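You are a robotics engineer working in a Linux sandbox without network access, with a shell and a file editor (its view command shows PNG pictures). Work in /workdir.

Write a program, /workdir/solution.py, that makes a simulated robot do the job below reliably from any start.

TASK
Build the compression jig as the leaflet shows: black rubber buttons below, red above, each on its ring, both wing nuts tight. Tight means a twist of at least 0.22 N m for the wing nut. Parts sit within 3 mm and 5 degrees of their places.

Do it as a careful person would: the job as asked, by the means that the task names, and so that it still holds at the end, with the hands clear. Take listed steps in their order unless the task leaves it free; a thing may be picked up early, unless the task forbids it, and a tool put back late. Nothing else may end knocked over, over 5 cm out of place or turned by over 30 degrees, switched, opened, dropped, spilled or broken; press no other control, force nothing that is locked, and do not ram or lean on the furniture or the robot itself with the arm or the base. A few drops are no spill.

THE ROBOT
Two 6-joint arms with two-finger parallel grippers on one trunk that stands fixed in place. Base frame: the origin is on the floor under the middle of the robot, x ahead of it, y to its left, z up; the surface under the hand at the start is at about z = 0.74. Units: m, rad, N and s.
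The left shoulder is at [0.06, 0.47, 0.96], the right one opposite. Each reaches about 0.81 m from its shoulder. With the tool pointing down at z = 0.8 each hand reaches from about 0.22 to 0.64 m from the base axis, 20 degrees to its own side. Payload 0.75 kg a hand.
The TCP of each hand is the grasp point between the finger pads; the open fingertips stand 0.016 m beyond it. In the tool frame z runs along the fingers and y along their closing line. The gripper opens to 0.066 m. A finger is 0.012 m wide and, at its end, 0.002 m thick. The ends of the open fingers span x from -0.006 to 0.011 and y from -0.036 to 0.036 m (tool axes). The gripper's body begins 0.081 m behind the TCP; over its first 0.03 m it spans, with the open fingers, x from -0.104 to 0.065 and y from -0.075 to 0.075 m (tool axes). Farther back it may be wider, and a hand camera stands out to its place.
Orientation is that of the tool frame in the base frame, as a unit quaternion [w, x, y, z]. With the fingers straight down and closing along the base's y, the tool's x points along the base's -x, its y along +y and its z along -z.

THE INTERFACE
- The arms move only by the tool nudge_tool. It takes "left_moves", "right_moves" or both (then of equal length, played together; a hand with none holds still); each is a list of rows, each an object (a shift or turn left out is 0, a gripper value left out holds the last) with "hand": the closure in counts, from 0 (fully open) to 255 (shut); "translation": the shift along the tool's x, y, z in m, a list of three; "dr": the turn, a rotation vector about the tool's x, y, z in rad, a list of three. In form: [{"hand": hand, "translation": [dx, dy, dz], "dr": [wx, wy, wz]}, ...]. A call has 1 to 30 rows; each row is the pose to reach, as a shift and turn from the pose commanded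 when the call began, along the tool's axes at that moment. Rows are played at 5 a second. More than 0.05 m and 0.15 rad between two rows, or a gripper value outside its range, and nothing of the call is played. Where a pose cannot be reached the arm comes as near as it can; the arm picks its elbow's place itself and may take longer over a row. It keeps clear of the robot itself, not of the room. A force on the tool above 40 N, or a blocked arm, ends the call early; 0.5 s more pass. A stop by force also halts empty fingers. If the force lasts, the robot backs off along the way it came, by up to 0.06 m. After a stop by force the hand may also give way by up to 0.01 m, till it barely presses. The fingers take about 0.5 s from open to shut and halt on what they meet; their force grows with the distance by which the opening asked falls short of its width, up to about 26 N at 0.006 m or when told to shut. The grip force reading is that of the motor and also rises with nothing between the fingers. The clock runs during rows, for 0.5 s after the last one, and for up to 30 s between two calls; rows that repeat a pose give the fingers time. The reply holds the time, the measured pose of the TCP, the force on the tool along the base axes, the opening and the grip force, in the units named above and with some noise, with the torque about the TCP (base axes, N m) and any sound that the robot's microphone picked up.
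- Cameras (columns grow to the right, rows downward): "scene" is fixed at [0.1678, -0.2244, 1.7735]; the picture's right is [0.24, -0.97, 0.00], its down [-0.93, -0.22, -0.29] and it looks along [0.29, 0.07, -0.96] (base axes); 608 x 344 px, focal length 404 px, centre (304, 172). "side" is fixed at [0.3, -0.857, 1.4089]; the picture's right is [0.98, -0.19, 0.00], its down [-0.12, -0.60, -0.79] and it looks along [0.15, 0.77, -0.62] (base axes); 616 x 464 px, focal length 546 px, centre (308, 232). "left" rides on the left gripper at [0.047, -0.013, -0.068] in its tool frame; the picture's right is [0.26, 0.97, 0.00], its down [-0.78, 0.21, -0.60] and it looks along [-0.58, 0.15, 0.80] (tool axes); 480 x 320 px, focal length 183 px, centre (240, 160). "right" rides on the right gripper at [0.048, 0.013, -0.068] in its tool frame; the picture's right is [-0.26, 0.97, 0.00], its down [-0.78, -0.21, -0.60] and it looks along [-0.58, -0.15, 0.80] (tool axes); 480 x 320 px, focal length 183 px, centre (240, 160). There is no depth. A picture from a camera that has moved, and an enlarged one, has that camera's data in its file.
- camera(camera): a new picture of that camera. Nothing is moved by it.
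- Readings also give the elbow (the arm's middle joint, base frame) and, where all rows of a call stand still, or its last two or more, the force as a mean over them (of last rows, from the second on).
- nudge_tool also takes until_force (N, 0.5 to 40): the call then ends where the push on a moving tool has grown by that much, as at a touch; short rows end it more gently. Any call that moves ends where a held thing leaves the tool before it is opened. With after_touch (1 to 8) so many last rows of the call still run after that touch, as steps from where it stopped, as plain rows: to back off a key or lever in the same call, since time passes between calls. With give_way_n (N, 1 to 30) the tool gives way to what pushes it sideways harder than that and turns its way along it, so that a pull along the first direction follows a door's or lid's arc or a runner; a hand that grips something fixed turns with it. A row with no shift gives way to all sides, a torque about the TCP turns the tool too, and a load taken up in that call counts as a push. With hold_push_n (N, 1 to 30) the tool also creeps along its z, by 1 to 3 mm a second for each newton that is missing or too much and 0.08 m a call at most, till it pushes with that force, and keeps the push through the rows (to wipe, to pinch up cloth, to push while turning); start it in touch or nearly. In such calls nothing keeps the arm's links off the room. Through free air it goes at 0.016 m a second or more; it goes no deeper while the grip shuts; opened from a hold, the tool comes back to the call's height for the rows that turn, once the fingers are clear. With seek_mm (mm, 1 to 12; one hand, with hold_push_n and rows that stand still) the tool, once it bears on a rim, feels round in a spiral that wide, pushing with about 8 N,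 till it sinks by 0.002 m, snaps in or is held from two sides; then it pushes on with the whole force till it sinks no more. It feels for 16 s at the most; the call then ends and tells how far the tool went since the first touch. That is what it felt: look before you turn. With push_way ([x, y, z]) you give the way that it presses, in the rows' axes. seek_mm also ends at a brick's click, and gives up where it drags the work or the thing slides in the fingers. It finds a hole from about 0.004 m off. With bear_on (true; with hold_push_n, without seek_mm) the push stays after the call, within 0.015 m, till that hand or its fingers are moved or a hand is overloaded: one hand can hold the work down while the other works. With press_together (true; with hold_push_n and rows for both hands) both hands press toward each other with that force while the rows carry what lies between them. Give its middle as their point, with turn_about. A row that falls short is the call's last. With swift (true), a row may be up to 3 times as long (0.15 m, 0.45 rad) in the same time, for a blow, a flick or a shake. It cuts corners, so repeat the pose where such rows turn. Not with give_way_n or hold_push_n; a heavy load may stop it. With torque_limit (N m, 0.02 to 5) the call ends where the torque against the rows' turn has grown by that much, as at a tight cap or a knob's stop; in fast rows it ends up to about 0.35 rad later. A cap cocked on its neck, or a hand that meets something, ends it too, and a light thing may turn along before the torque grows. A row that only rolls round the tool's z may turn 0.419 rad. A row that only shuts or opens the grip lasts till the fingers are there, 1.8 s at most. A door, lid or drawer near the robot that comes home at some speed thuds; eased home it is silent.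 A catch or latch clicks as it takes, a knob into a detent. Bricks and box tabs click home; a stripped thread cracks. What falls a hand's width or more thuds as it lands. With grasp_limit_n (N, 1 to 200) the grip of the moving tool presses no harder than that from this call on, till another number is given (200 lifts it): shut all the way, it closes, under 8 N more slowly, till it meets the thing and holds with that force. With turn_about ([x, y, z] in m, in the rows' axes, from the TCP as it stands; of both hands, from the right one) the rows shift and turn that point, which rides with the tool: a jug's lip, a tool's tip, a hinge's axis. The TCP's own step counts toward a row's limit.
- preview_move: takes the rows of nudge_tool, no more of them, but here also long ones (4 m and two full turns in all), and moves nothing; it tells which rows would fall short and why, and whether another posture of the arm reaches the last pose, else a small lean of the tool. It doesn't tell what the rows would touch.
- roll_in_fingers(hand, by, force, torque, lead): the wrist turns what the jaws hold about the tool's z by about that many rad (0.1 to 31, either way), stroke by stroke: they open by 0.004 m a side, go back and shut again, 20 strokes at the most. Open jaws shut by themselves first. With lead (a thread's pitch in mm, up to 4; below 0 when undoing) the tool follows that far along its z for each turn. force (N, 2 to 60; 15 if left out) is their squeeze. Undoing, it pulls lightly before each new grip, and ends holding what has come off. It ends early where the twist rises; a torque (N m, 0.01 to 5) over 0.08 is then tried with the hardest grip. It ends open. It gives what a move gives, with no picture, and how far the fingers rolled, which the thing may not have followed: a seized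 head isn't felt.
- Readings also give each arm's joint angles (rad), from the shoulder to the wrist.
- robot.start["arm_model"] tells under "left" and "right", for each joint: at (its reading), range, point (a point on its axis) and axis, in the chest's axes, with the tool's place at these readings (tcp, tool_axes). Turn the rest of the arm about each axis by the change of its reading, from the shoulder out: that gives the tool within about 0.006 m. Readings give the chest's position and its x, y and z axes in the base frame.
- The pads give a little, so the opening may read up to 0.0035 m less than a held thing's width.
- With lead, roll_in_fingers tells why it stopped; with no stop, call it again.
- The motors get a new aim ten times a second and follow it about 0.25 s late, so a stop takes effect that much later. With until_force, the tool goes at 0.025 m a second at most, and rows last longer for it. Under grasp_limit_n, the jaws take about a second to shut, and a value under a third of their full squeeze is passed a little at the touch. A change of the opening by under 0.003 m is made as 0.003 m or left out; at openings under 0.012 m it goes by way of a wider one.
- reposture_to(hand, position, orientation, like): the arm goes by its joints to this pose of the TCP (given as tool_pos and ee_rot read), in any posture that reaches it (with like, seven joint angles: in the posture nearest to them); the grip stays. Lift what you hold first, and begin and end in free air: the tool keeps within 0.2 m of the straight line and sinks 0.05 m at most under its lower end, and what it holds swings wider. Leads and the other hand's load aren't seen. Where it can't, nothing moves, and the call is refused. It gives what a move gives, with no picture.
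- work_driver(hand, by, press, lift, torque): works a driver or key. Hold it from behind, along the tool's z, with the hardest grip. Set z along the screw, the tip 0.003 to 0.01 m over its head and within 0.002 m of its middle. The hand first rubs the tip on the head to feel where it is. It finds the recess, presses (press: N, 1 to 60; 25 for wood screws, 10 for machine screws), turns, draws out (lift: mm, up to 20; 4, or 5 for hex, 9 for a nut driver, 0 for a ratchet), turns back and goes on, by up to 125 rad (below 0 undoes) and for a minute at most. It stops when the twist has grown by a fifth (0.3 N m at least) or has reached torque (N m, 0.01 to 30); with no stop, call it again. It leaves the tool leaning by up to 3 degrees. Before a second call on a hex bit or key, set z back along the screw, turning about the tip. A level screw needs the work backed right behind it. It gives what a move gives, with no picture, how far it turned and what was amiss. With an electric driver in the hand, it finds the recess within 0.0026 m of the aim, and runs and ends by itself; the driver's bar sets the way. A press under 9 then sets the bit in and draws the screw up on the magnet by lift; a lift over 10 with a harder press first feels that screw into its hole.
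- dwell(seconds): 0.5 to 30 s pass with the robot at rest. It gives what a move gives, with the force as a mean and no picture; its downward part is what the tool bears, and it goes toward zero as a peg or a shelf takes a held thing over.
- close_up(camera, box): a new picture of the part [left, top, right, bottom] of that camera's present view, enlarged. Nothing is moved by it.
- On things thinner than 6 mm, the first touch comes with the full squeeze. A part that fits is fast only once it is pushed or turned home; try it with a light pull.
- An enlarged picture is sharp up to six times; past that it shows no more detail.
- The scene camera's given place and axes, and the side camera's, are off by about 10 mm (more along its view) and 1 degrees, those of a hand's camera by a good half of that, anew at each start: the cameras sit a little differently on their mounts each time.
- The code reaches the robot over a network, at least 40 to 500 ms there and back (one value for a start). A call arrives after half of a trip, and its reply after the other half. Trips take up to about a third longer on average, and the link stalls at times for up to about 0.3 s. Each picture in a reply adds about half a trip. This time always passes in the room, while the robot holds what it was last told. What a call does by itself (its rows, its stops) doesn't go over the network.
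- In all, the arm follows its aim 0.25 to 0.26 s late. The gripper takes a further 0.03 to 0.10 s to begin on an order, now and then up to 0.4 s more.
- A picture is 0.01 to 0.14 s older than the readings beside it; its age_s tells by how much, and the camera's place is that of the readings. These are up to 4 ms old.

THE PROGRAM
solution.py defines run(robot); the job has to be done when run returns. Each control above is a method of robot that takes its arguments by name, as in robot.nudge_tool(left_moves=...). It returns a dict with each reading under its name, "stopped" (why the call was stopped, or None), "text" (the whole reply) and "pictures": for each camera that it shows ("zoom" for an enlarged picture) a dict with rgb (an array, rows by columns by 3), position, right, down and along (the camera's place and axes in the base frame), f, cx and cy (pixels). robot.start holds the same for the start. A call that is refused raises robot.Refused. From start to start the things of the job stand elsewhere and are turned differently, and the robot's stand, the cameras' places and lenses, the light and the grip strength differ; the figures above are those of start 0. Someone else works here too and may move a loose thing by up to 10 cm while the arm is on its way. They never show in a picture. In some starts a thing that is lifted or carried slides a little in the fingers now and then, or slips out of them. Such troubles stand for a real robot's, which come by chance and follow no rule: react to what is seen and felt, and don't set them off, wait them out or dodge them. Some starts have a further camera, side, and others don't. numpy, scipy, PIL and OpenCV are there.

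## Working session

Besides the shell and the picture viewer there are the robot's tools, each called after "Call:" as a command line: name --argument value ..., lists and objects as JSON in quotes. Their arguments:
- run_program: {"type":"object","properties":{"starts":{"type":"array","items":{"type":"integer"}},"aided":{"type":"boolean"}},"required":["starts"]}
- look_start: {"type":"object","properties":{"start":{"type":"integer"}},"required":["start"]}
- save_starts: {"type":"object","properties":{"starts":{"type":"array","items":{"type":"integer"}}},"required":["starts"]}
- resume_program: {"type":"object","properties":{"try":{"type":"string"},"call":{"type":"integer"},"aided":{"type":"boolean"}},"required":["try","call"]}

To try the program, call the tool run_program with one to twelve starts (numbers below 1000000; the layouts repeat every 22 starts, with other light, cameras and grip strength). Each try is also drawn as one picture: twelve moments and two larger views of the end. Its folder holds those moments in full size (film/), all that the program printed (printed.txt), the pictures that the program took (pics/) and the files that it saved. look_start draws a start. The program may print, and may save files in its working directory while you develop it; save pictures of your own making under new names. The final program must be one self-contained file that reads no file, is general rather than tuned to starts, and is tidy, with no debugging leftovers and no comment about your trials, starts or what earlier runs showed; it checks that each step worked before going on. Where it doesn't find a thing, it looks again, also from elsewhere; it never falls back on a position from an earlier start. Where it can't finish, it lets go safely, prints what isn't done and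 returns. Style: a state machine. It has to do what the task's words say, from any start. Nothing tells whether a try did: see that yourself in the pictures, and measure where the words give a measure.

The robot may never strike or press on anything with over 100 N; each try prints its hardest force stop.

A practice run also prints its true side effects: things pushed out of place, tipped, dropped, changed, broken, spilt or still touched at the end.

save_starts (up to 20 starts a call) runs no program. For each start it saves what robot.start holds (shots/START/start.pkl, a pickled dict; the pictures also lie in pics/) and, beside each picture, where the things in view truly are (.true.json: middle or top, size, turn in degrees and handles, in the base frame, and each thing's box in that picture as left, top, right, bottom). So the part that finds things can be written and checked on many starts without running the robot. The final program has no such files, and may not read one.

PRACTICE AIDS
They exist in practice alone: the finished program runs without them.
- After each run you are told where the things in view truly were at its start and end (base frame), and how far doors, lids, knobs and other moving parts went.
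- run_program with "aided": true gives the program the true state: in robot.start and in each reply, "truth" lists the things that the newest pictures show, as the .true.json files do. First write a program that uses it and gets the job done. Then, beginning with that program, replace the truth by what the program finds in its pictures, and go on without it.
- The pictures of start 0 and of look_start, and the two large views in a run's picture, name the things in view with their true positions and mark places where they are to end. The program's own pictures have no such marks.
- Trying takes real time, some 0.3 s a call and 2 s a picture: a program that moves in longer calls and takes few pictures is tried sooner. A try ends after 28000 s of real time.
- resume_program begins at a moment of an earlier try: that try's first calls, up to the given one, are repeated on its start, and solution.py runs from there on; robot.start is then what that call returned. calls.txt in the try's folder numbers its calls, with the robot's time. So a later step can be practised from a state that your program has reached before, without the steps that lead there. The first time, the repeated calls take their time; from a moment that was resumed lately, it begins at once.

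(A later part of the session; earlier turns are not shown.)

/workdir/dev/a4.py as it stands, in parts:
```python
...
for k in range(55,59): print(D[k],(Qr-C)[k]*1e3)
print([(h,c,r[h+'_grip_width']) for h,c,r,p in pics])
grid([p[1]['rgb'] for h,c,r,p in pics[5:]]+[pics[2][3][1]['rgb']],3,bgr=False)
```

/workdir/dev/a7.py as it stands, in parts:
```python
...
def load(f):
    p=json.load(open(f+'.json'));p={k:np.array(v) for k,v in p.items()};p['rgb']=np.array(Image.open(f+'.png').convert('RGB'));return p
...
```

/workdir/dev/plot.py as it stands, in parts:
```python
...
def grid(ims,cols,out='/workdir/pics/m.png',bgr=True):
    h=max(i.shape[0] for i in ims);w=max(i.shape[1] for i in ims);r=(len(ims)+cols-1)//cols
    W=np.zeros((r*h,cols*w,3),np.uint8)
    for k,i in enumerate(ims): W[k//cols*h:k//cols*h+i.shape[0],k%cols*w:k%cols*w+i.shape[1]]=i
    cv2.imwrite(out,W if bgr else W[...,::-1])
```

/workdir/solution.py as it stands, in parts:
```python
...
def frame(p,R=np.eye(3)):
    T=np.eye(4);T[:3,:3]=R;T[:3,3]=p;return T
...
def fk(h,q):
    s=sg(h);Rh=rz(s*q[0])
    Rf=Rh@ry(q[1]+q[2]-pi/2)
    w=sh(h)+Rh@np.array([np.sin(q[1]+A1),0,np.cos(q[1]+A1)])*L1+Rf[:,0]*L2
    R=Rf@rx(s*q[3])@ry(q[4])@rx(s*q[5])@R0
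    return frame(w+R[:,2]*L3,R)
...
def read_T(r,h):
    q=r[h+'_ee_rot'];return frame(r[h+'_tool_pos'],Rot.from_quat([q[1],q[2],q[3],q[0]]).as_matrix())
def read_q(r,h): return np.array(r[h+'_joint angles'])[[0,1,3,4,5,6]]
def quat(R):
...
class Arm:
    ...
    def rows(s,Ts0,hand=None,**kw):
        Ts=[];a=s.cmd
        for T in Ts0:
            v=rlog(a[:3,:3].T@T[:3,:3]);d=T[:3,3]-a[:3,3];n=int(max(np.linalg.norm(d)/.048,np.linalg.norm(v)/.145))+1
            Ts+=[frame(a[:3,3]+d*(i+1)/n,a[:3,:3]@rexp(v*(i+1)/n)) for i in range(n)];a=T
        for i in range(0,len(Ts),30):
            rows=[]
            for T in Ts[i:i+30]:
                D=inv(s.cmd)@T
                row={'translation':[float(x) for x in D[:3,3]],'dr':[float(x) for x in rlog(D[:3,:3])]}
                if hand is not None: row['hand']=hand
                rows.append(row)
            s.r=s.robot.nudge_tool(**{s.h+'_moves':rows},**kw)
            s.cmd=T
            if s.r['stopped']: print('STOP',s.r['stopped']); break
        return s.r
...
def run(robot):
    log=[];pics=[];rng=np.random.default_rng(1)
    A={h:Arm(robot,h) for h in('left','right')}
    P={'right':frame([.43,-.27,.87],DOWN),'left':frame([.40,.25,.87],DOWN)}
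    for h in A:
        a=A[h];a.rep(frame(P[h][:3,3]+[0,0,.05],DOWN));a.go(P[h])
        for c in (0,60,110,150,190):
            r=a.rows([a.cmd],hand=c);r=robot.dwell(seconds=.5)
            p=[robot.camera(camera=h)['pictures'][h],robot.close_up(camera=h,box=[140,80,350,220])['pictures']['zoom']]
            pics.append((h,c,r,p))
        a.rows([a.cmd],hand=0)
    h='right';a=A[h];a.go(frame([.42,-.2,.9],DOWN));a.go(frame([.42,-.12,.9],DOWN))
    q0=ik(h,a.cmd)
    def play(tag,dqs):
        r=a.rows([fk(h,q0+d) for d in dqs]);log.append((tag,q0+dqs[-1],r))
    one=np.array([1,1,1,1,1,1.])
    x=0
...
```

```bash
mkdir -p /workdir/src; cd /workdir; cat > src/10_geometry.py <<'E'
"""Builds the compression jig with two arms; see Builder for the state machine."""
import cv2
import numpy as np
from scipy.optimize import least_squares
from scipy.spatial.transform import Rotation

PI = np.pi
MM = 0.001
DEG = PI / 180
UP = np.array([0.0, 0.0, 1.0])
inv = np.linalg.inv
norm = np.linalg.norm


class Setback(Exception):
    """A step did not work out; the state machine recovers and looks again."""


# ---------------------------------------------------------------- geometry

def spin(axis, angle):
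    """Rotations about the x, y or z axis (0, 1, 2); angle may be an array."""
    angle = np.asarray(angle, float)
    i, j = (axis + 1) % 3, (axis + 2) % 3
    R = np.zeros(angle.shape + (3, 3))
    R[..., axis, axis] = 1
    R[..., i, i] = R[..., j, j] = np.cos(angle)
    R[..., j, i] = np.sin(angle)
    R[..., i, j] = -np.sin(angle)
    return R


def rot_exp(vector):
    return Rotation.from_rotvec(vector).as_matrix()


def rot_log(R):
    return Rotation.from_matrix(R).as_rotvec()


def pose(place=(0, 0, 0), R=np.eye(3)):
    """Homogeneous poses; place and R may be stacks."""
    place, R = np.asarray(place, float), np.asarray(R, float)
    T = np.zeros(np.broadcast_shapes(place.shape[:-1], R.shape[:-2]) + (4, 4))
    T[..., :3, :3] = R
    T[..., :3, 3] = place
    T[..., 3, 3] = 1
    return T


def carry(T, points):
    """The points of a frame T, seen from the frame that T is given in."""
    return np.asarray(points, float) @ np.swapaxes(T[..., :3, :3], -1, -2) + (
        T[:3, 3] if T.ndim == 2 else T[..., None, :3, 3])


def shifted(T, shift):
    moved = T.copy()
    moved[..., :3, 3] += shift
    return moved


def twisted(T, step):
    """T shifted by step[:3] and turned by step[3:] about its own origin."""
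    return pose(T[:3, 3] + step[:3], rot_exp(step[3:]) @ T[:3, :3])


def difference(A, B):
    """The step that twisted() needs to make A out of B."""
    return np.r_[A[:3, 3] - B[:3, 3], rot_log(A[:3, :3] @ B[:3, :3].T)]


def unit(v):
    return v / (norm(v, axis=-1, keepdims=True) + 1e-12)


def wrap(angle, period=2 * PI):
    return (angle + period / 2) % period - period / 2


def yaw_of(T):
    return np.arctan2(T[..., 1, 0], T[..., 0, 0])


def lean_of(T):
    """The angle between the z axis of T and the vertical, either way up."""
    return np.arccos(np.minimum(abs(T[..., 2, 2]), 1))


def levelled(T):
    """T turned the shortest way to where its z axis is vertical."""
    axis = T[:3, 2] * np.sign(T[2, 2] + 1e-9)
    return twisted(T, np.r_[0, 0, 0, unit(np.cross(axis, UP)) * lean_of(T)])


def proper(R):
    U, _, V = np.linalg.svd(R)
    return U @ V


def jacobian(function, x, step=1e-6):
    value = function(x)
    return value, np.array([(function(x + e * step) - value) / step for e in np.eye(len(x))]).T
E
cat > src/20_arm.py <<'E'


# ---------------------------------------------------------------- the arms

UPPER_ARM, ELBOW_BEND, FOREARM, HAND_LENGTH = 0.30585, 0.19596, 0.300, 0.19975
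FLANGE = spin(1, PI / 2)
DOWN = np.diag([-1.0, 1.0, -1.0])
JOINT_LOW = np.array([-2.9, -1.7, 0.12, -2.9, 0.20, -2.95])
JOINT_HIGH = np.array([2.9, 1.19, 2.9, 2.9, 2.10, 2.95])
FULL_OPENING = 0.066
FINGERTIP = np.array([3.4, 0, 15.05]) * MM
NOMINAL_MOUNT = {
    "left": pose([47.6 * MM, -12.6 * MM, -68.5 * MM],
                 proper([[.2563, -.7759, -.5765], [.9666, .2059, .1526], [0, -.5963, .8027]])),
    "right": pose([47.4 * MM, 12.7 * MM, -67.4 * MM],
                  proper([[-.2563, -.7757, -.5767], [.9666, -.2056, -.1530], [0, -.5967, .8025]]))}


class Chain:
    """Kinematics of one arm; joint vectors and poses may be stacks."""

    def __init__(self, side):
        self.sign = 1 if side == "right" else -1
        self.shoulder = np.array([0.06, -0.47 * self.sign, 0.96])

    def links(self, q):
        """Elbow, wrist centre and tool pose."""
        q, s = np.asarray(q, float), self.sign
        heading = spin(2, s * q[..., 0])
        elbow = self.shoulder + UPPER_ARM * (heading @ spin(1, q[..., 1] + ELBOW_BEND))[..., 2]
        forearm = heading @ spin(1, q[..., 1] + q[..., 2] - PI / 2)
        wrist = elbow + FOREARM * forearm[..., 0]
        R = forearm @ spin(0, s * q[..., 3]) @ spin(1, q[..., 4]) @ spin(0, s * q[..., 5]) @ FLANGE
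        return elbow, wrist, pose(wrist + HAND_LENGTH * R[..., 2], R)

    def forward(self, q):
        return self.links(q)[2]

    def inverse(self, T):
        """Joints for a tool pose, elbow up; a pose out of reach gives a straight elbow."""
        s = self.sign
        w = T[..., :3, 3] - HAND_LENGTH * T[..., :3, 2] - self.shoulder
        d = norm(w, axis=-1)
        heading = np.arctan2(w[..., 1], w[..., 0])
        rise = np.arcsin(w[..., 2] / d)
        upper = np.arccos(np.clip((UPPER_ARM ** 2 + d * d - FOREARM ** 2) / (2 * UPPER_ARM * d), -1, 1))
        lower = np.arccos(np.clip((FOREARM ** 2 + d * d - UPPER_ARM ** 2) / (2 * FOREARM * d), -1, 1))
        lift, pitch = PI / 2 - rise - upper - ELBOW_BEND, lower - rise
        M = np.swapaxes(spin(2, heading) @ spin(1, pitch), -1, -2) @ T[..., :3, :3] @ FLANGE.T
        return np.stack([s * heading, lift, pitch + PI / 2 - lift,
                         s * np.arctan2(M[..., 1, 0], -M[..., 2, 0]),
                         np.arccos(np.clip(M[..., 0, 0], -1, 1)),
                         s * np.arctan2(M[..., 0, 1], M[..., 0, 2])], -1)

    def weight_torques(self, q):
        """Roughly the torque (N m) that gravity puts on each joint."""
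        elbow, wrist, tool = self.links(q + np.vstack([np.zeros(6), 1e-5 * np.eye(6)]))
        hand = tool[:, 2] @ [-0.01, 0, -0.12, 1]
        energy = 9.81 * (0.85 * elbow[:, 2] + 0.44 * wrist[:, 2] + 0.72 * hand)
        return (energy[0] - energy[1:]) / 1e-5


class Slack:
    """Learns how far each soft joint rests from its aim: offset, sag under load and friction."""

    def __init__(self):
        self.state = np.array([[0, 0, 5], [0, 2.9, 14], [0, 3.3, 7], [0, 20, 2], [0, 20, 2], [0, 0, 2]]) * 1e-3
        spread = np.array([[2, 0, 3], [3, 1, 5], [3, 1, 3], [3, 20, 2], [3, 20, 2], [3, 0, 2]]) * 1e-3
        self.covariance = np.array([np.diag(s ** 2) for s in spread])

    @staticmethod
    def terms(torques, way):
        return np.c_[np.ones(6), torques, -way]

    def lag(self, torques, way):
        return (self.state * self.terms(torques, way)).sum(1)

    def learn(self, torques, way, lag, joints, drift):
        for j, h in zip(np.flatnonzero(joints), self.terms(torques, way)[joints]):
            P = self.covariance[j] + np.diag([drift ** 2, 1e-9, 1e-8])
            gain = P @ h / (h @ P @ h + 0.002 ** 2)
            self.state[j] += gain * np.clip(lag[j] - h @ self.state[j], -0.012, 0.012)
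            self.covariance[j] = P - np.outer(gain, h @ P)


class Arm:
    """One arm. Its public poses and joints are true ones: readings plus calibrated offsets."""

    def __init__(self, robot, side):
        self.robot, self.side, self.chain, self.slack = robot, side, Chain(side), Slack()
        self.offsets = np.zeros(6)
        self.mount = NOMINAL_MOUNT[side].copy()
        self.opening = FULL_OPENING
        self.take(robot.start)
        self.aim = self.read.copy()
        self.aim_known = False

    # readings

    def take(self, reply):
        """Fuses the coarse joint readings with the finer reading of the tool's place."""
        self.reply = reply
        w, x, y, z = self.reading("ee_rot")
        tool = pose(self.reading("tool_pos"), Rotation.from_quat([x, y, z, w]).as_matrix())
        joints = self.reading("joint angles")[[0, 1, 3, 4, 5, 6]]
        weights = np.array([5, 5, 5, 1, 1, 1])
        miss, J = jacobian(lambda q: difference(self.chain.forward(q), tool) * weights, joints)
        self.read = joints - np.linalg.solve(J.T @ J + np.eye(6), J.T @ miss)

    def reading(self, name):
        return np.array(self.reply[f"{self.side}_{name}"], float)

    @property
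    def q(self):
        return self.read + self.offsets

    @property
    def tool(self):
        return self.chain.forward(self.q)

    @property
    def width(self):
        return float(self.reading("grip_width"))

    def reaches(self, q, margin=0.0):
        read = q - self.offsets
        stretched = q[..., 2] < ELBOW_BEND + 0.16 + margin
        return ((read > JOINT_LOW) & (read < JOINT_HIGH)).all(-1) & ~stretched

    # motion

    def play(self, aims, opening=None, **options):
        """Sends joint aims as rows; returns why the robot stopped early, if it did."""
        if opening is not None:
            self.opening = float(np.clip(opening, 0, FULL_OPENING))
        counts = int(round(255 * (1 - self.opening / FULL_OPENING)))
        for first in range(0, len(aims), 30):
            batch = np.array(aims[first:first + 30])
            steps = inv(self.chain.forward(self.aim)) @ self.chain.forward(batch)
            rows = [{"translation": S[:3, 3].tolist(), "dr": rot_log(S[:3, :3]).tolist(), "hand": counts}
                    for S in steps]
            self.take(self.robot.nudge_tool(**{f"{self.side}_moves": rows}, **options))
            self.aim = batch[-1]
            if self.reply["stopped"]:
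                self.aim = self.read - self.slack.lag(self.chain.weight_torques(self.read), np.zeros(6))
                self.aim_known = False
                return self.reply["stopped"]
        return None

    def spaced(self, waypoints, pace):
        """Joint rows from here through the waypoints, eased at both ends."""
        knots = np.vstack([self.q, waypoints])
        dense = np.vstack([np.linspace(a, b, 8, endpoint=False) for a, b in zip(knots, knots[1:])] + [knots[-1]])
        tools = self.chain.forward(dense)
        shifts = norm(np.diff(tools[:, :3, 3], axis=0), axis=1)
        turns = norm(rot_log(np.swapaxes(tools[:-1, :3, :3], 1, 2) @ tools[1:, :3, :3]), axis=1)
        length = np.r_[0, np.cumsum(np.maximum(shifts / pace, turns / 0.11) + 1e-9)]
        count = int(length[-1] + 0.6) + 1
        steps = np.ones(count)
        steps[-1] = 0.4
        marks = np.cumsum(steps) / steps.sum() * length[-1]
        return np.array([np.interp(marks, length, dense[:, j]) for j in range(6)]).T

    def follow(self, waypoints, pace=0.03, opening=None, free=True, relax=True, **options):
        """Moves through joint waypoints, leading each joint by its sag and friction."""
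        start = self.read
        path = self.spaced(waypoints, pace) - self.offsets
        way, aims = np.zeros(6), []
        for before, after in zip(np.vstack([start, path]), path):
            way = np.where(abs(after - before) > 1e-4, np.sign(after - before), way)
            torques = self.chain.weight_torques(after)
            if not aims:
                aims.append(before - self.slack.lag(self.chain.weight_torques(before), 0.7 * way))
            aims.append(after - self.slack.lag(torques, way))
        push = aims[-1]
        aims.append(push)
        if relax:
            aims.append(path[-1] - self.slack.lag(torques, np.zeros(6)))
        known = self.aim_known
        stopped = self.play(self.bridged(aims), opening, **options)
        if free and not stopped:
            last = path[-1] - np.vstack([start, path])[max(len(path) - 3, 0)]
            moved = (last * way > 0.002) & ((self.read - start) * way > 0.001) | (last * way > 0.01)
            if known:
                drift = 0.0004 + 0.002 * min(norm(self.read - start), 1)
                self.slack.learn(torques, way, self.read - push, moved, drift)
            else:
                self.aim = self.aim + (self.read - path[-1]) * moved
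        return stopped

    def bridged(self, aims):
        """The aims, with rows added wherever a step would be too long for the robot."""
        rows, before = [], self.aim
        for aim in aims:
            step = difference(self.chain.forward(aim), self.chain.forward(before))
            count = int(max(norm(step[:3]) / 0.046, norm(step[3:]) / 0.14)) + 1
            rows += list(np.linspace(before, aim, count + 1)[1:])
            before = aim
        return rows

    def line(self, goal, start=None):
        """Joint waypoints for a straight move of the tool."""
        start = self.tool if start is None else start
        step = difference(goal, start)
        count = int(max(norm(step[:3]) / 0.02, norm(step[3:]) / 0.2)) + 1
        return self.chain.inverse(np.array([twisted(start, step * k / count) for k in range(1, count + 1)]))

    def move(self, goal, **options):
        path = self.line(goal)
        if not self.reaches(path, margin=-0.1).all():
            raise Setback(f"the {self.side} arm cannot reach its goal")
        return self.follow(path, **options)

    def repose(self, q):
        """Goes to the joints q by the robot's own move, after which the aim is known exactly."""
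        read = q - self.offsets
        aim = read - self.slack.lag(self.chain.weight_torques(read), np.zeros(6))
        T = self.chain.forward(aim)
        x, y, z, w = Rotation.from_matrix(T[:3, :3]).as_quat().tolist()
        self.take(self.robot.reposture_to(hand=self.side, position=T[:3, 3].tolist(), orientation=[w, x, y, z],
                                          like=np.insert(aim, 2, 0).tolist()))
        self.aim, self.aim_known = aim, not self.reply["stopped"]

    def miss(self, goal, point, q=None):
        """How far a point of the tool is from where the goal puts it, and the turn that is left."""
        tool = self.chain.forward(self.q if q is None else q)
        return difference(tool @ pose(point), goal @ pose(point))

    def nudge(self, goal, point, joints, **options):
        """A small move with few joints: the sticky ones stay, at the price of a little lean."""
        weights = np.array([1, 1, 0.3, 0.004, 0.004, 0.07])
        q, chosen = self.q.copy(), np.eye(6)[joints]
        for _ in range(2):
            miss, J = jacobian(lambda x: self.miss(goal, point, q + x @ chosen) * weights, np.zeros(len(joints)))
            q -= np.linalg.solve(J.T @ J + 1e-7 * np.eye(len(joints)), J.T @ miss) @ chosen
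        return self.follow([q], **options)

    def settle(self, goal, point=FINGERTIP, within=0.5 * MM, height=1.5 * MM):
        """Brings a point of the tool to where the goal puts it; the wrist does the last bit."""
        for _ in range(6):
            miss = self.miss(goal, point)
            if norm(miss[:2]) > 3 * MM or norm(miss[3:5]) > 1.2 * DEG:
                self.move(goal)
            elif abs(miss[2]) > height:
                self.nudge(goal, point, [1, 3, 4, 5])
            elif norm(miss[:2]) > within or abs(miss[5]) > within / 0.1:
                self.nudge(shifted(goal, UP * miss[2]), point, [3, 4, 5])
            else:
                break

    def grip(self, opening, rows=3, **options):
        self.play([self.aim] * rows, opening, **options)
        return self.width

    # pictures

    def look(self, point=None, radius=None):
        """A picture from the hand camera, enlarged round a ball if one is given."""
        if point is None:
            picture = self.robot.camera(camera=self.side)["pictures"][self.side]
        else:
            wide = self.robot.start["pictures"][self.side]
            box = zoom_box(wide, carry(inv(self.tool @ self.mount), point), radius)
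            picture = self.robot.close_up(camera=self.side, box=box)["pictures"]["zoom"]
        return View(picture, self.tool @ self.mount, self)
E
cat > src/30_view.py <<'E'


# ---------------------------------------------------------------- pictures

def zoom_box(wide, centre, radius):
    """The part of a camera's whole picture that holds a ball, given in the camera's frame."""
    rows, columns = wide["rgb"].shape[:2]
    depth = max(centre[2], 0.02)
    u, v = wide["f"] * centre[:2] / depth + [wide["cx"], wide["cy"]]
    half = np.clip(wide["f"] * radius * norm(centre) / depth ** 2, rows / 11, rows / 2)
    wide_half = half * columns / rows
    u, v = np.clip(u, wide_half, columns - wide_half), np.clip(v, half, rows - half)
    return [int(u - wide_half), int(v - half), int(u + wide_half), int(v + half)]


class View:
    """A picture with the pose of its camera."""

    def __init__(self, picture, camera, arm=None):
        self.rgb, self.camera, self.arm = picture["rgb"], camera, arm
        self.f, self.centre = picture["f"], np.array([picture["cx"], picture["cy"]]) - 0.5
        self.size = np.array(self.rgb.shape[1::-1])
        self.log = cv2.GaussianBlur(np.log(self.rgb.astype(np.float32) + 25), (0, 0), 0.7)
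        if arm is not None:
            self.read, self.width = arm.read, arm.width

    def pixels(self, points):
        local = carry(inv(self.camera), points)
        return local[..., :2] / np.maximum(local[..., 2:], 1e-3) * self.f + self.centre
E
cat > build.sh <<'E'
#!/bin/bash
# build.sh [extra dev files...] -> solution.py
cd /workdir; cat src/*.py "$@" > solution.py; python -c "import ast;ast.parse(open('solution.py').read())"; wc -l solution.py
E
chmod +x build.sh
cat > dev/x_common.py <<'E'

import pickle, time
np.set_printoptions(precision=2, suppress=True, linewidth=170)
def cal5(arms):
    for h, off, m in (('left', [-.15,1.24,-1.61,-1.94,3.98,1.3], [3.25,-5.84,-7.47,.04,.02,-.3]), ('right', [1.77,1.24,-1.39,-7.83,3.25,-5.2], [-3.39,.27,-1.77,.53,-.89,.6])):
        a = arms[h]; a.offsets = np.array(off) * .01; m = np.array(m)
        if h == 'left': a.offsets[5] *= -1
        a.mount = pose(m[:3] * MM, rot_exp(m[3:] * .01)) @ NOMINAL_MOUNT[h]
def aimed(p, yaw=0, pitch=0, roll=0):
    return pose(p, spin(2, yaw * DEG) @ DOWN @ spin(1, pitch * DEG) @ spin(0, roll * DEG))
def truth(robot, name, cam='scene'):
    return [t for t in robot.camera(camera=cam)['truth'] if name in t['name']]
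def brief(ts): return [(t['name'][:9], t['centre'], t['yaw'], t['tilt']) for t in ts]
E
cat > dev/x1.py <<'E'
def run(robot):
    A = {h: Arm(robot, h) for h in ('left', 'right')}; cal5(A); log = []
    l, a = A['left'], A['right']
    l.repose(l.chain.inverse(aimed([.25, .55, .98], 20)))
    a.repose(a.chain.inverse(aimed([.42, -.22, .92], 30)))
    N = np.array([.515, -.114, .76]); views = []
    def go(T):
        a.follow([a.chain.inverse(T)]); m = a.miss(T, FINGERTIP) * 1e3; t0 = a.reply['time']
        a.settle(T); print('miss', m, a.miss(T, FINGERTIP) * 1e3, round(a.reply['time'] - t0, 1))
    for yaw, pitch, d in ((30, -10, .03), (30, -35, .025), (82, -25, .025), (-8, -25, .025), (-60, 0, .03), (150, 15, .03), (190, 25, .03)):
        T = aimed(N, yaw, pitch); T = T @ pose([0, 0, -d]); T = shifted(T, [0, 0, .012])
        if not a.reaches(a.chain.inverse(T)): print('no', yaw, pitch, a.chain.inverse(T)); continue
        go(shifted(T, [0, 0, .06])) if a.reaches(a.chain.inverse(shifted(T, [0, 0, .06]))) else None
        go(T)
        v = a.look(N, .024); views.append((v.rgb, v.camera, v.f, v.centre))
        a.move(a.tool @ pose([0, 0, -.06]))
    pickle.dump(views, open('views.pkl', 'wb'))
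    print(a.slack.state * 1e3)
    # drag the base by its near stud
    S = np.array([.453 - .0705, -.0342, .79])
    go(aimed(S + [0, 0, .09], 90)); a.grip(.04)
    go(aimed(S, 90)); print('w', a.grip(0, 4), a.reply['text'])
    for k in range(1, 7):
        a.move(aimed(S + [0, -.015 * k, 0], 90), pace=.01, free=False)
        print(a.tool[:3, 3] * 1e3, a.reading('wrist_force'), a.reading('wrist_torque'), a.width)
    print(brief(truth(robot, 'base')))
    for k in range(1, 4):
        a.move(aimed(S + [0, -.09, .006 * k], 90), pace=.01, free=False)
        print(a.tool[:3, 3] * 1e3, a.reading('wrist_force'), a.reading('wrist_torque'), a.width, brief(truth(robot, 'base')))
    a.move(aimed(S + [0, -.09, -.001], 90), pace=.01, free=False)
    a.grip(.04); a.move(shifted(a.tool, [0, 0, .1])); print(brief(truth(robot, 'base')))
E
./build.sh dev/x_common.py dev/x1.py; python - <<'E'
exec(open('/workdir/solution.py').read())
import sys;sys.path.insert(0,'/workdir/dev');import kin
for h in('left','right'):
    c=Chain(h);q=np.array([.7,.3,1.2,.2,1.3,.5]);print(abs(c.forward(q)-kin.fk(h,q)).max(),c.inverse(c.forward(q)),c.weight_torques(q))
    print(c.inverse(aimed([.515,-.114,.79],30,-20)),aimed([0,0,0],0,-20)[:3,:3])
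    # straight elbow
    qq=np.array([[0,0,x,0,1,0] for x in np.arange(0,.6,.05)]);print(norm(c.links(qq)[1]-c.shoulder,axis=1)*1e3)
E
```

```text
441 solution.py
0.0003670369337999274 [0.7 0.3 1.2 0.2 1.3 0.5] [ 0.    6.52  3.65 -0.07  0.24  0.02]
[ 1.    1.35  0.2  -0.35  1.58  1.52] [[-0.94  0.    0.34]
 [ 0.    1.    0.  ]
 [-0.34  0.   -0.94]]
[602.94 604.24 605.15 605.69 605.85 605.63 605.03 604.05 602.7  600.97 598.86 596.38]
0.0003670369337999274 [0.7 0.3 1.2 0.2 1.3 0.5] [ 0.    6.52  3.65 -0.07  0.24  0.02]
[ 0.68  0.78  1.33 -0.09  0.69  0.22] [[-0.94  0.    0.34]
 [ 0.    1.    0.  ]
 [-0.34  0.   -0.94]]
[602.94 604.24 605.15 605.69 605.85 605.63 605.03 604.05 602.7  600.97 598.86 596.38]
```

Call:
run_program --starts '[5]' --aided true

```text
start 5: the program ran to its end; ended at 202 s after 107 calls; force stops 0; side effects: none; picture: runs/008_start5/film.png
truly, at the start (base frame, m): compression jig base middle [0.453, -0.033, 0.79], turned 1.0 degrees; brass spacer middle [0.343, 0.097, 0.757], turned -71.0 degrees; brass spacer middle [0.432, 0.251, 0.757], turned -111.0 degrees; black rubber button middle [0.479, -0.179, 0.758], turned -113.0 degrees; black rubber button middle [0.624, -0.068, 0.758], turned -144.0 degrees; black rubber button middle [0.356, -0.243, 0.758], turned -164.0 degrees; pressure plate middle [0.515, 0.14, 0.766], turned -90.0 degrees; brass spacer middle [0.436, 0.108, 0.757], turned -23.0 degrees; brass spacer middle [0.391, 0.243, 0.757], turned 17.0 degrees; red rubber button middle [0.382, -0.17, 0.758], turned -105.0 degrees; red rubber button middle [0.548, -0.449, 0.753], turned -72.0 degrees; red rubber button middle [0.368, -0.376, 0.758], turned 100.0 degrees; pressure plate middle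 [0.6, 0.14, 0.766], turned -90.0 degrees; thick washer middle [0.58, -0.25, 0.762], turned -90.0 degrees; thick washer middle [0.58, -0.31, 0.762], turned -90.0 degrees; wing nut middle [0.515, -0.114, 0.76], turned 82.0 degrees
truly, at the end (base frame, m): compression jig base middle [0.444, -0.091, 0.79], turned 28.0 degrees; brass spacer middle [0.343, 0.097, 0.757], turned -71.0 degrees; brass spacer middle [0.432, 0.251, 0.757], turned -111.0 degrees; black rubber button middle [0.479, -0.179, 0.758], turned -113.0 degrees; black rubber button middle [0.624, -0.068, 0.758], turned -144.0 degrees; black rubber button middle [0.356, -0.243, 0.758], turned -164.0 degrees; pressure plate middle [0.515, 0.14, 0.766], turned -90.0 degrees; brass spacer middle [0.436, 0.108, 0.757], turned -23.0 degrees; brass spacer middle [0.391, 0.243, 0.757], turned 17.0 degrees; red rubber button middle [0.388, -0.182, 0.758], turned -98.0 degrees; red rubber button middle [0.548, -0.449, 0.753], turned -72.0 degrees; red rubber button middle [0.368, -0.376, 0.758], turned 100.0 degrees; pressure plate middle [0.6, 0.14, 0.766], turned -90.0 degrees; thick washer middle [0.58, -0.25, 0.762], turned -90.0 degrees; thick washer middle [0.58, -0.31, 0.762], turned -90.0 degrees; wing nut middle [0.516, -0.112, 0.76], turned 82.0 degrees
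  0.83  2.75  9.53 -2.72 -2.84] 10.3
miss [ 1.36  1.86 -1.16  5.54 -7.21 -0.76] [-0.28  0.75 -0.04 -3.4   6.04 -1.68] 10.4
miss [-0.08  1.23 -1.33  3.48 -2.74  0.34] [ 0.22 -0.06 -1.18 -2.05 -4.99  0.44] 3.4
miss [-0.6  -0.63  1.18 -0.74  5.15 -3.13] [ 0.23 -0.1  -0.61 -1.6   4.52 -1.03] 5.2
miss [ 1.25 -0.43  1.04  0.85 -3.77 -4.8 ] [-0.39  0.06  0.74 -1.26  4.57  3.57] 3.5
miss [ 0.5   0.58 -0.04  1.65 -1.75  1.16] [0.1  0.75 0.52 1.13 0.09 5.2 ] 10.4
[[ 0.42  0.    6.74]
 [-1.51  2.79 15.76]
 [-0.93  4.15  7.93]
 [ 0.74 26.29  3.41]
 [-2.82 14.85  2.03]
 [-0.31 -0.    3.05]]
miss [ 0.34  0.03 -1.91 -2.95  0.26 -2.18] [-0.14  0.35  0.41  0.54  0.86  1.16] 5.2
miss [-0.06  1.59  1.95  1.27  0.02  2.35] [-0.07  0.29  0.05 -5.94  1.6   3.49] 3.4
w 0.0076 time: 173.4
left_tool_pos: [0.2556, 0.5481, 0.9792]
left_ee_rot: [0.021, -0.18, 0.983, -0.005]
left_wrist_force: [-0.3, -0.2, 0.1]
left_mean force: [0.11, -0.16, -0.05]
left_wrist_torque: [-0.03, 0.04, 0.01]
left_grip_width: 0.066
left_finger_force: 0.1
left_joint angles: [-0.398, -0.487, 0.0, 2.307, 0.021, 1.283, -0.042]
left_elbow: [-0.021, 0.4359, 1.253]
right_tool_pos: [0.3809, -0.0267, 0.7934]
right_ee_rot: [0.007, -0.672, 0.74, 0.036]
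right_wrist_force: [7.2, 8.8, 0.0]
right_mean force: [5.39, 7.07, -0.23]
right_wrist_torque: [-0.16, 0.23, 0.01]
right_grip_width: 0.0076
right_finger_force: 31.7
right_joint angles: [0.92, 0.857, 0.0, 1.121, 0.075, 1.138, -0.586]
right_elbow: [0.221, -0.2591, 1.1111]
right joints allow a turn about the tool's z of: [3.491, -2.443]
chest position: [0.0001, 0.0, 0.9599]
chest axes: [[1.0, 0.0, 0.0], [0.0, 1.0, 0.0], [0.0, 0.0, 1.0]]
[379.13 -45.45 790.05] [-0.6  1.6 -0.3] [ 0.17 -0.15 -0.01] 0.0076
[377.91 -60.55 789.8 ] [-1.3 -0.1 -0.4] [ 0.17 -0.19  0.14] 0.0076
[378.14 -74.03 789.61] [ 3.4  7.2 -0.6] [-0.06 -0.09 -0.08] 0.0074
[377.73 -90.54 789.57] [-1.8  0.7  0.6] [ 0.06 -0.17 -0.01] 0.0074
[ 377.59 -105.1   789.33] [2.9 5.5 0.5] [-0.1  -0.02  0.16] 0.0076
[ 377.69 -119.66  789.34] [ 2.2  5.6 -0.4] [0.17 0.12 0.15] 0.0076
[('compressi', [0.443, -0.088, 0.79], 26.0, 0)]
[ 379.53 -125.98  789.39] [ 5.9  7.  -5.4] [-0.02  0.02 -0.1 ] 0.0076 [('compressi', [0.443, -0.092, 0.791], 28.0, 0)]
[ 379.4  -128.68  792.57] [ 5.1  5.3 -9. ] [0.05 0.16 0.05] 0.0076 [('compressi', [0.443, -0.094, 0.792], 29.0, 1)]
[ 378.34 -129.15  795.97] [  5.9   4.2 -10.2] [-0.01  0.22 -0.06] 0.0077 [('compressi', [0.442, -0.094, 0.794], 29.0, 2)]
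[('compressi', [0.444, -0.091, 0.79], 28.0, 0)]
```

```bash
cd /workdir; head -c 1500 runs/008_start5/printed.txt; sed -n 1,12p runs/008_start5/calls.txt | cut -c1-200; python - <<'E'
import pickle,sys,cv2,numpy as np
sys.path.insert(0,'dev');from plot import *
V=pickle.load(open('runs/008_start5/views.pkl','rb'))
print([(v[2]) for v in V])
grid([v[0] for v in V][:6],3,bgr=False)
E
```

```text
miss [ 0.73 -1.02  0.84  3.9   1.13  0.84] [-0.19 -0.18 -0.91  1.95 10.36 -0.56] 8.7
miss [ 0.43  0.61  1.93  5.46 -5.83 -3.92] [-0.28  0.18  0.62  2.4  -2.35  1.6 ] 1.7
miss [ 1.88  3.92  3.47  8.79 -7.95  5.66] [ 0.16 -0.08 -0.38  0.46  9.07 -3.7 ] 8.7
miss [ 0.18  1.36 -1.31  1.85 -0.64  0.26] [-0.96  0.04 -0.93 -4.92  3.17  3.06] 10.4
miss [-2.3  -0.76 -1.82 -3.82  7.58 -2.44] [-0.15 -0.34  1.22 -0.89 -3.82 -3.49] 3.4
miss [ 0.36 -1.    0.27 -0.56  8.2  -3.43] [ 0.49 -0.1   0.69  3.77  8.68 -4.74] 1.7
miss [  0.76  -0.97   0.54 -10.54  -3.69   5.11] [-0.42  0.15 -0.06 -3.    2.08  0.27] 3.4
miss [-0.21 -3.66  0.5  -7.78  5.97 -1.78] [ 0.05  0.08 -0.31  3.55  1.   -0.89] 5.2
miss [ 0.14 -1.54  1.26  0.51 -0.8  -4.57] [ 0.7   0.83  2.75  9.53 -2.72 -2.84] 10.3
miss [ 1.36  1.86 -1.16  5.54 -7.21 -0.76] [-0.28  0.75 -0.04 -3.4   6.04 -1.68] 10.4
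miss [-0.08  1.23 -1.33  3.48 -2.74  0.34] [ 0.22 -0.06 -1.18 -2.05 -4.99  0.44] 3.4
miss [-0.6  -0.63  1.18 -0.74  5.15 -3.13] [ 0.23 -0.1  -0.61 -1.6   4.52 -1.03] 5.2
miss [ 1.25 -0.43  1.04  0.85 -3.77 -4.8 ] [-0.39  0.06  0.74 -1.26  4.57  3.57] 3.5
miss [ 0.5   0.58 -0.04  1.65 -1.75  1.16] [0.1  0.75 0.52 1.13 0.09 5.2 ] 10.4
[[ 0.42  0.    6.74]
 [-1.51  2.79 15.76]
 [-0.93  4.15  7.93]
 [ 0.74 26.29  3.41]
 [-2.82 14.85  2.03]
 [-0.31 -0.    3.05]]
miss [ 0.34  0.03 -1.91 -2.95  0.26 -2.18] [-0.14  0.35  0.41  0.54  0.86  1.16] 5.2
miss [-0.06  1.59  1.95  1.27  0.02  2.35] [-0.07  0.29  0.05 -5.94  1.6   3.49] 3.4
w 0.0076 1 2.2 s reposture_to
2 4.0 s reposture_to
3 6.7 s nudge_tool
4 8.4 s nudge_tool
5 10.2 s nudge_tool
6 12.0 s nudge_tool
7 13.7 s nudge_tool
8 15.4 s nudge_tool
9 17.6 s nudge_tool
10 19.3 s nudge_tool
11 19.7 s close_up
12 22.0 s nudge_tool
[741.3, 686.3, 697.2, 697.2, 757.3, 760.6, 770.6]
```

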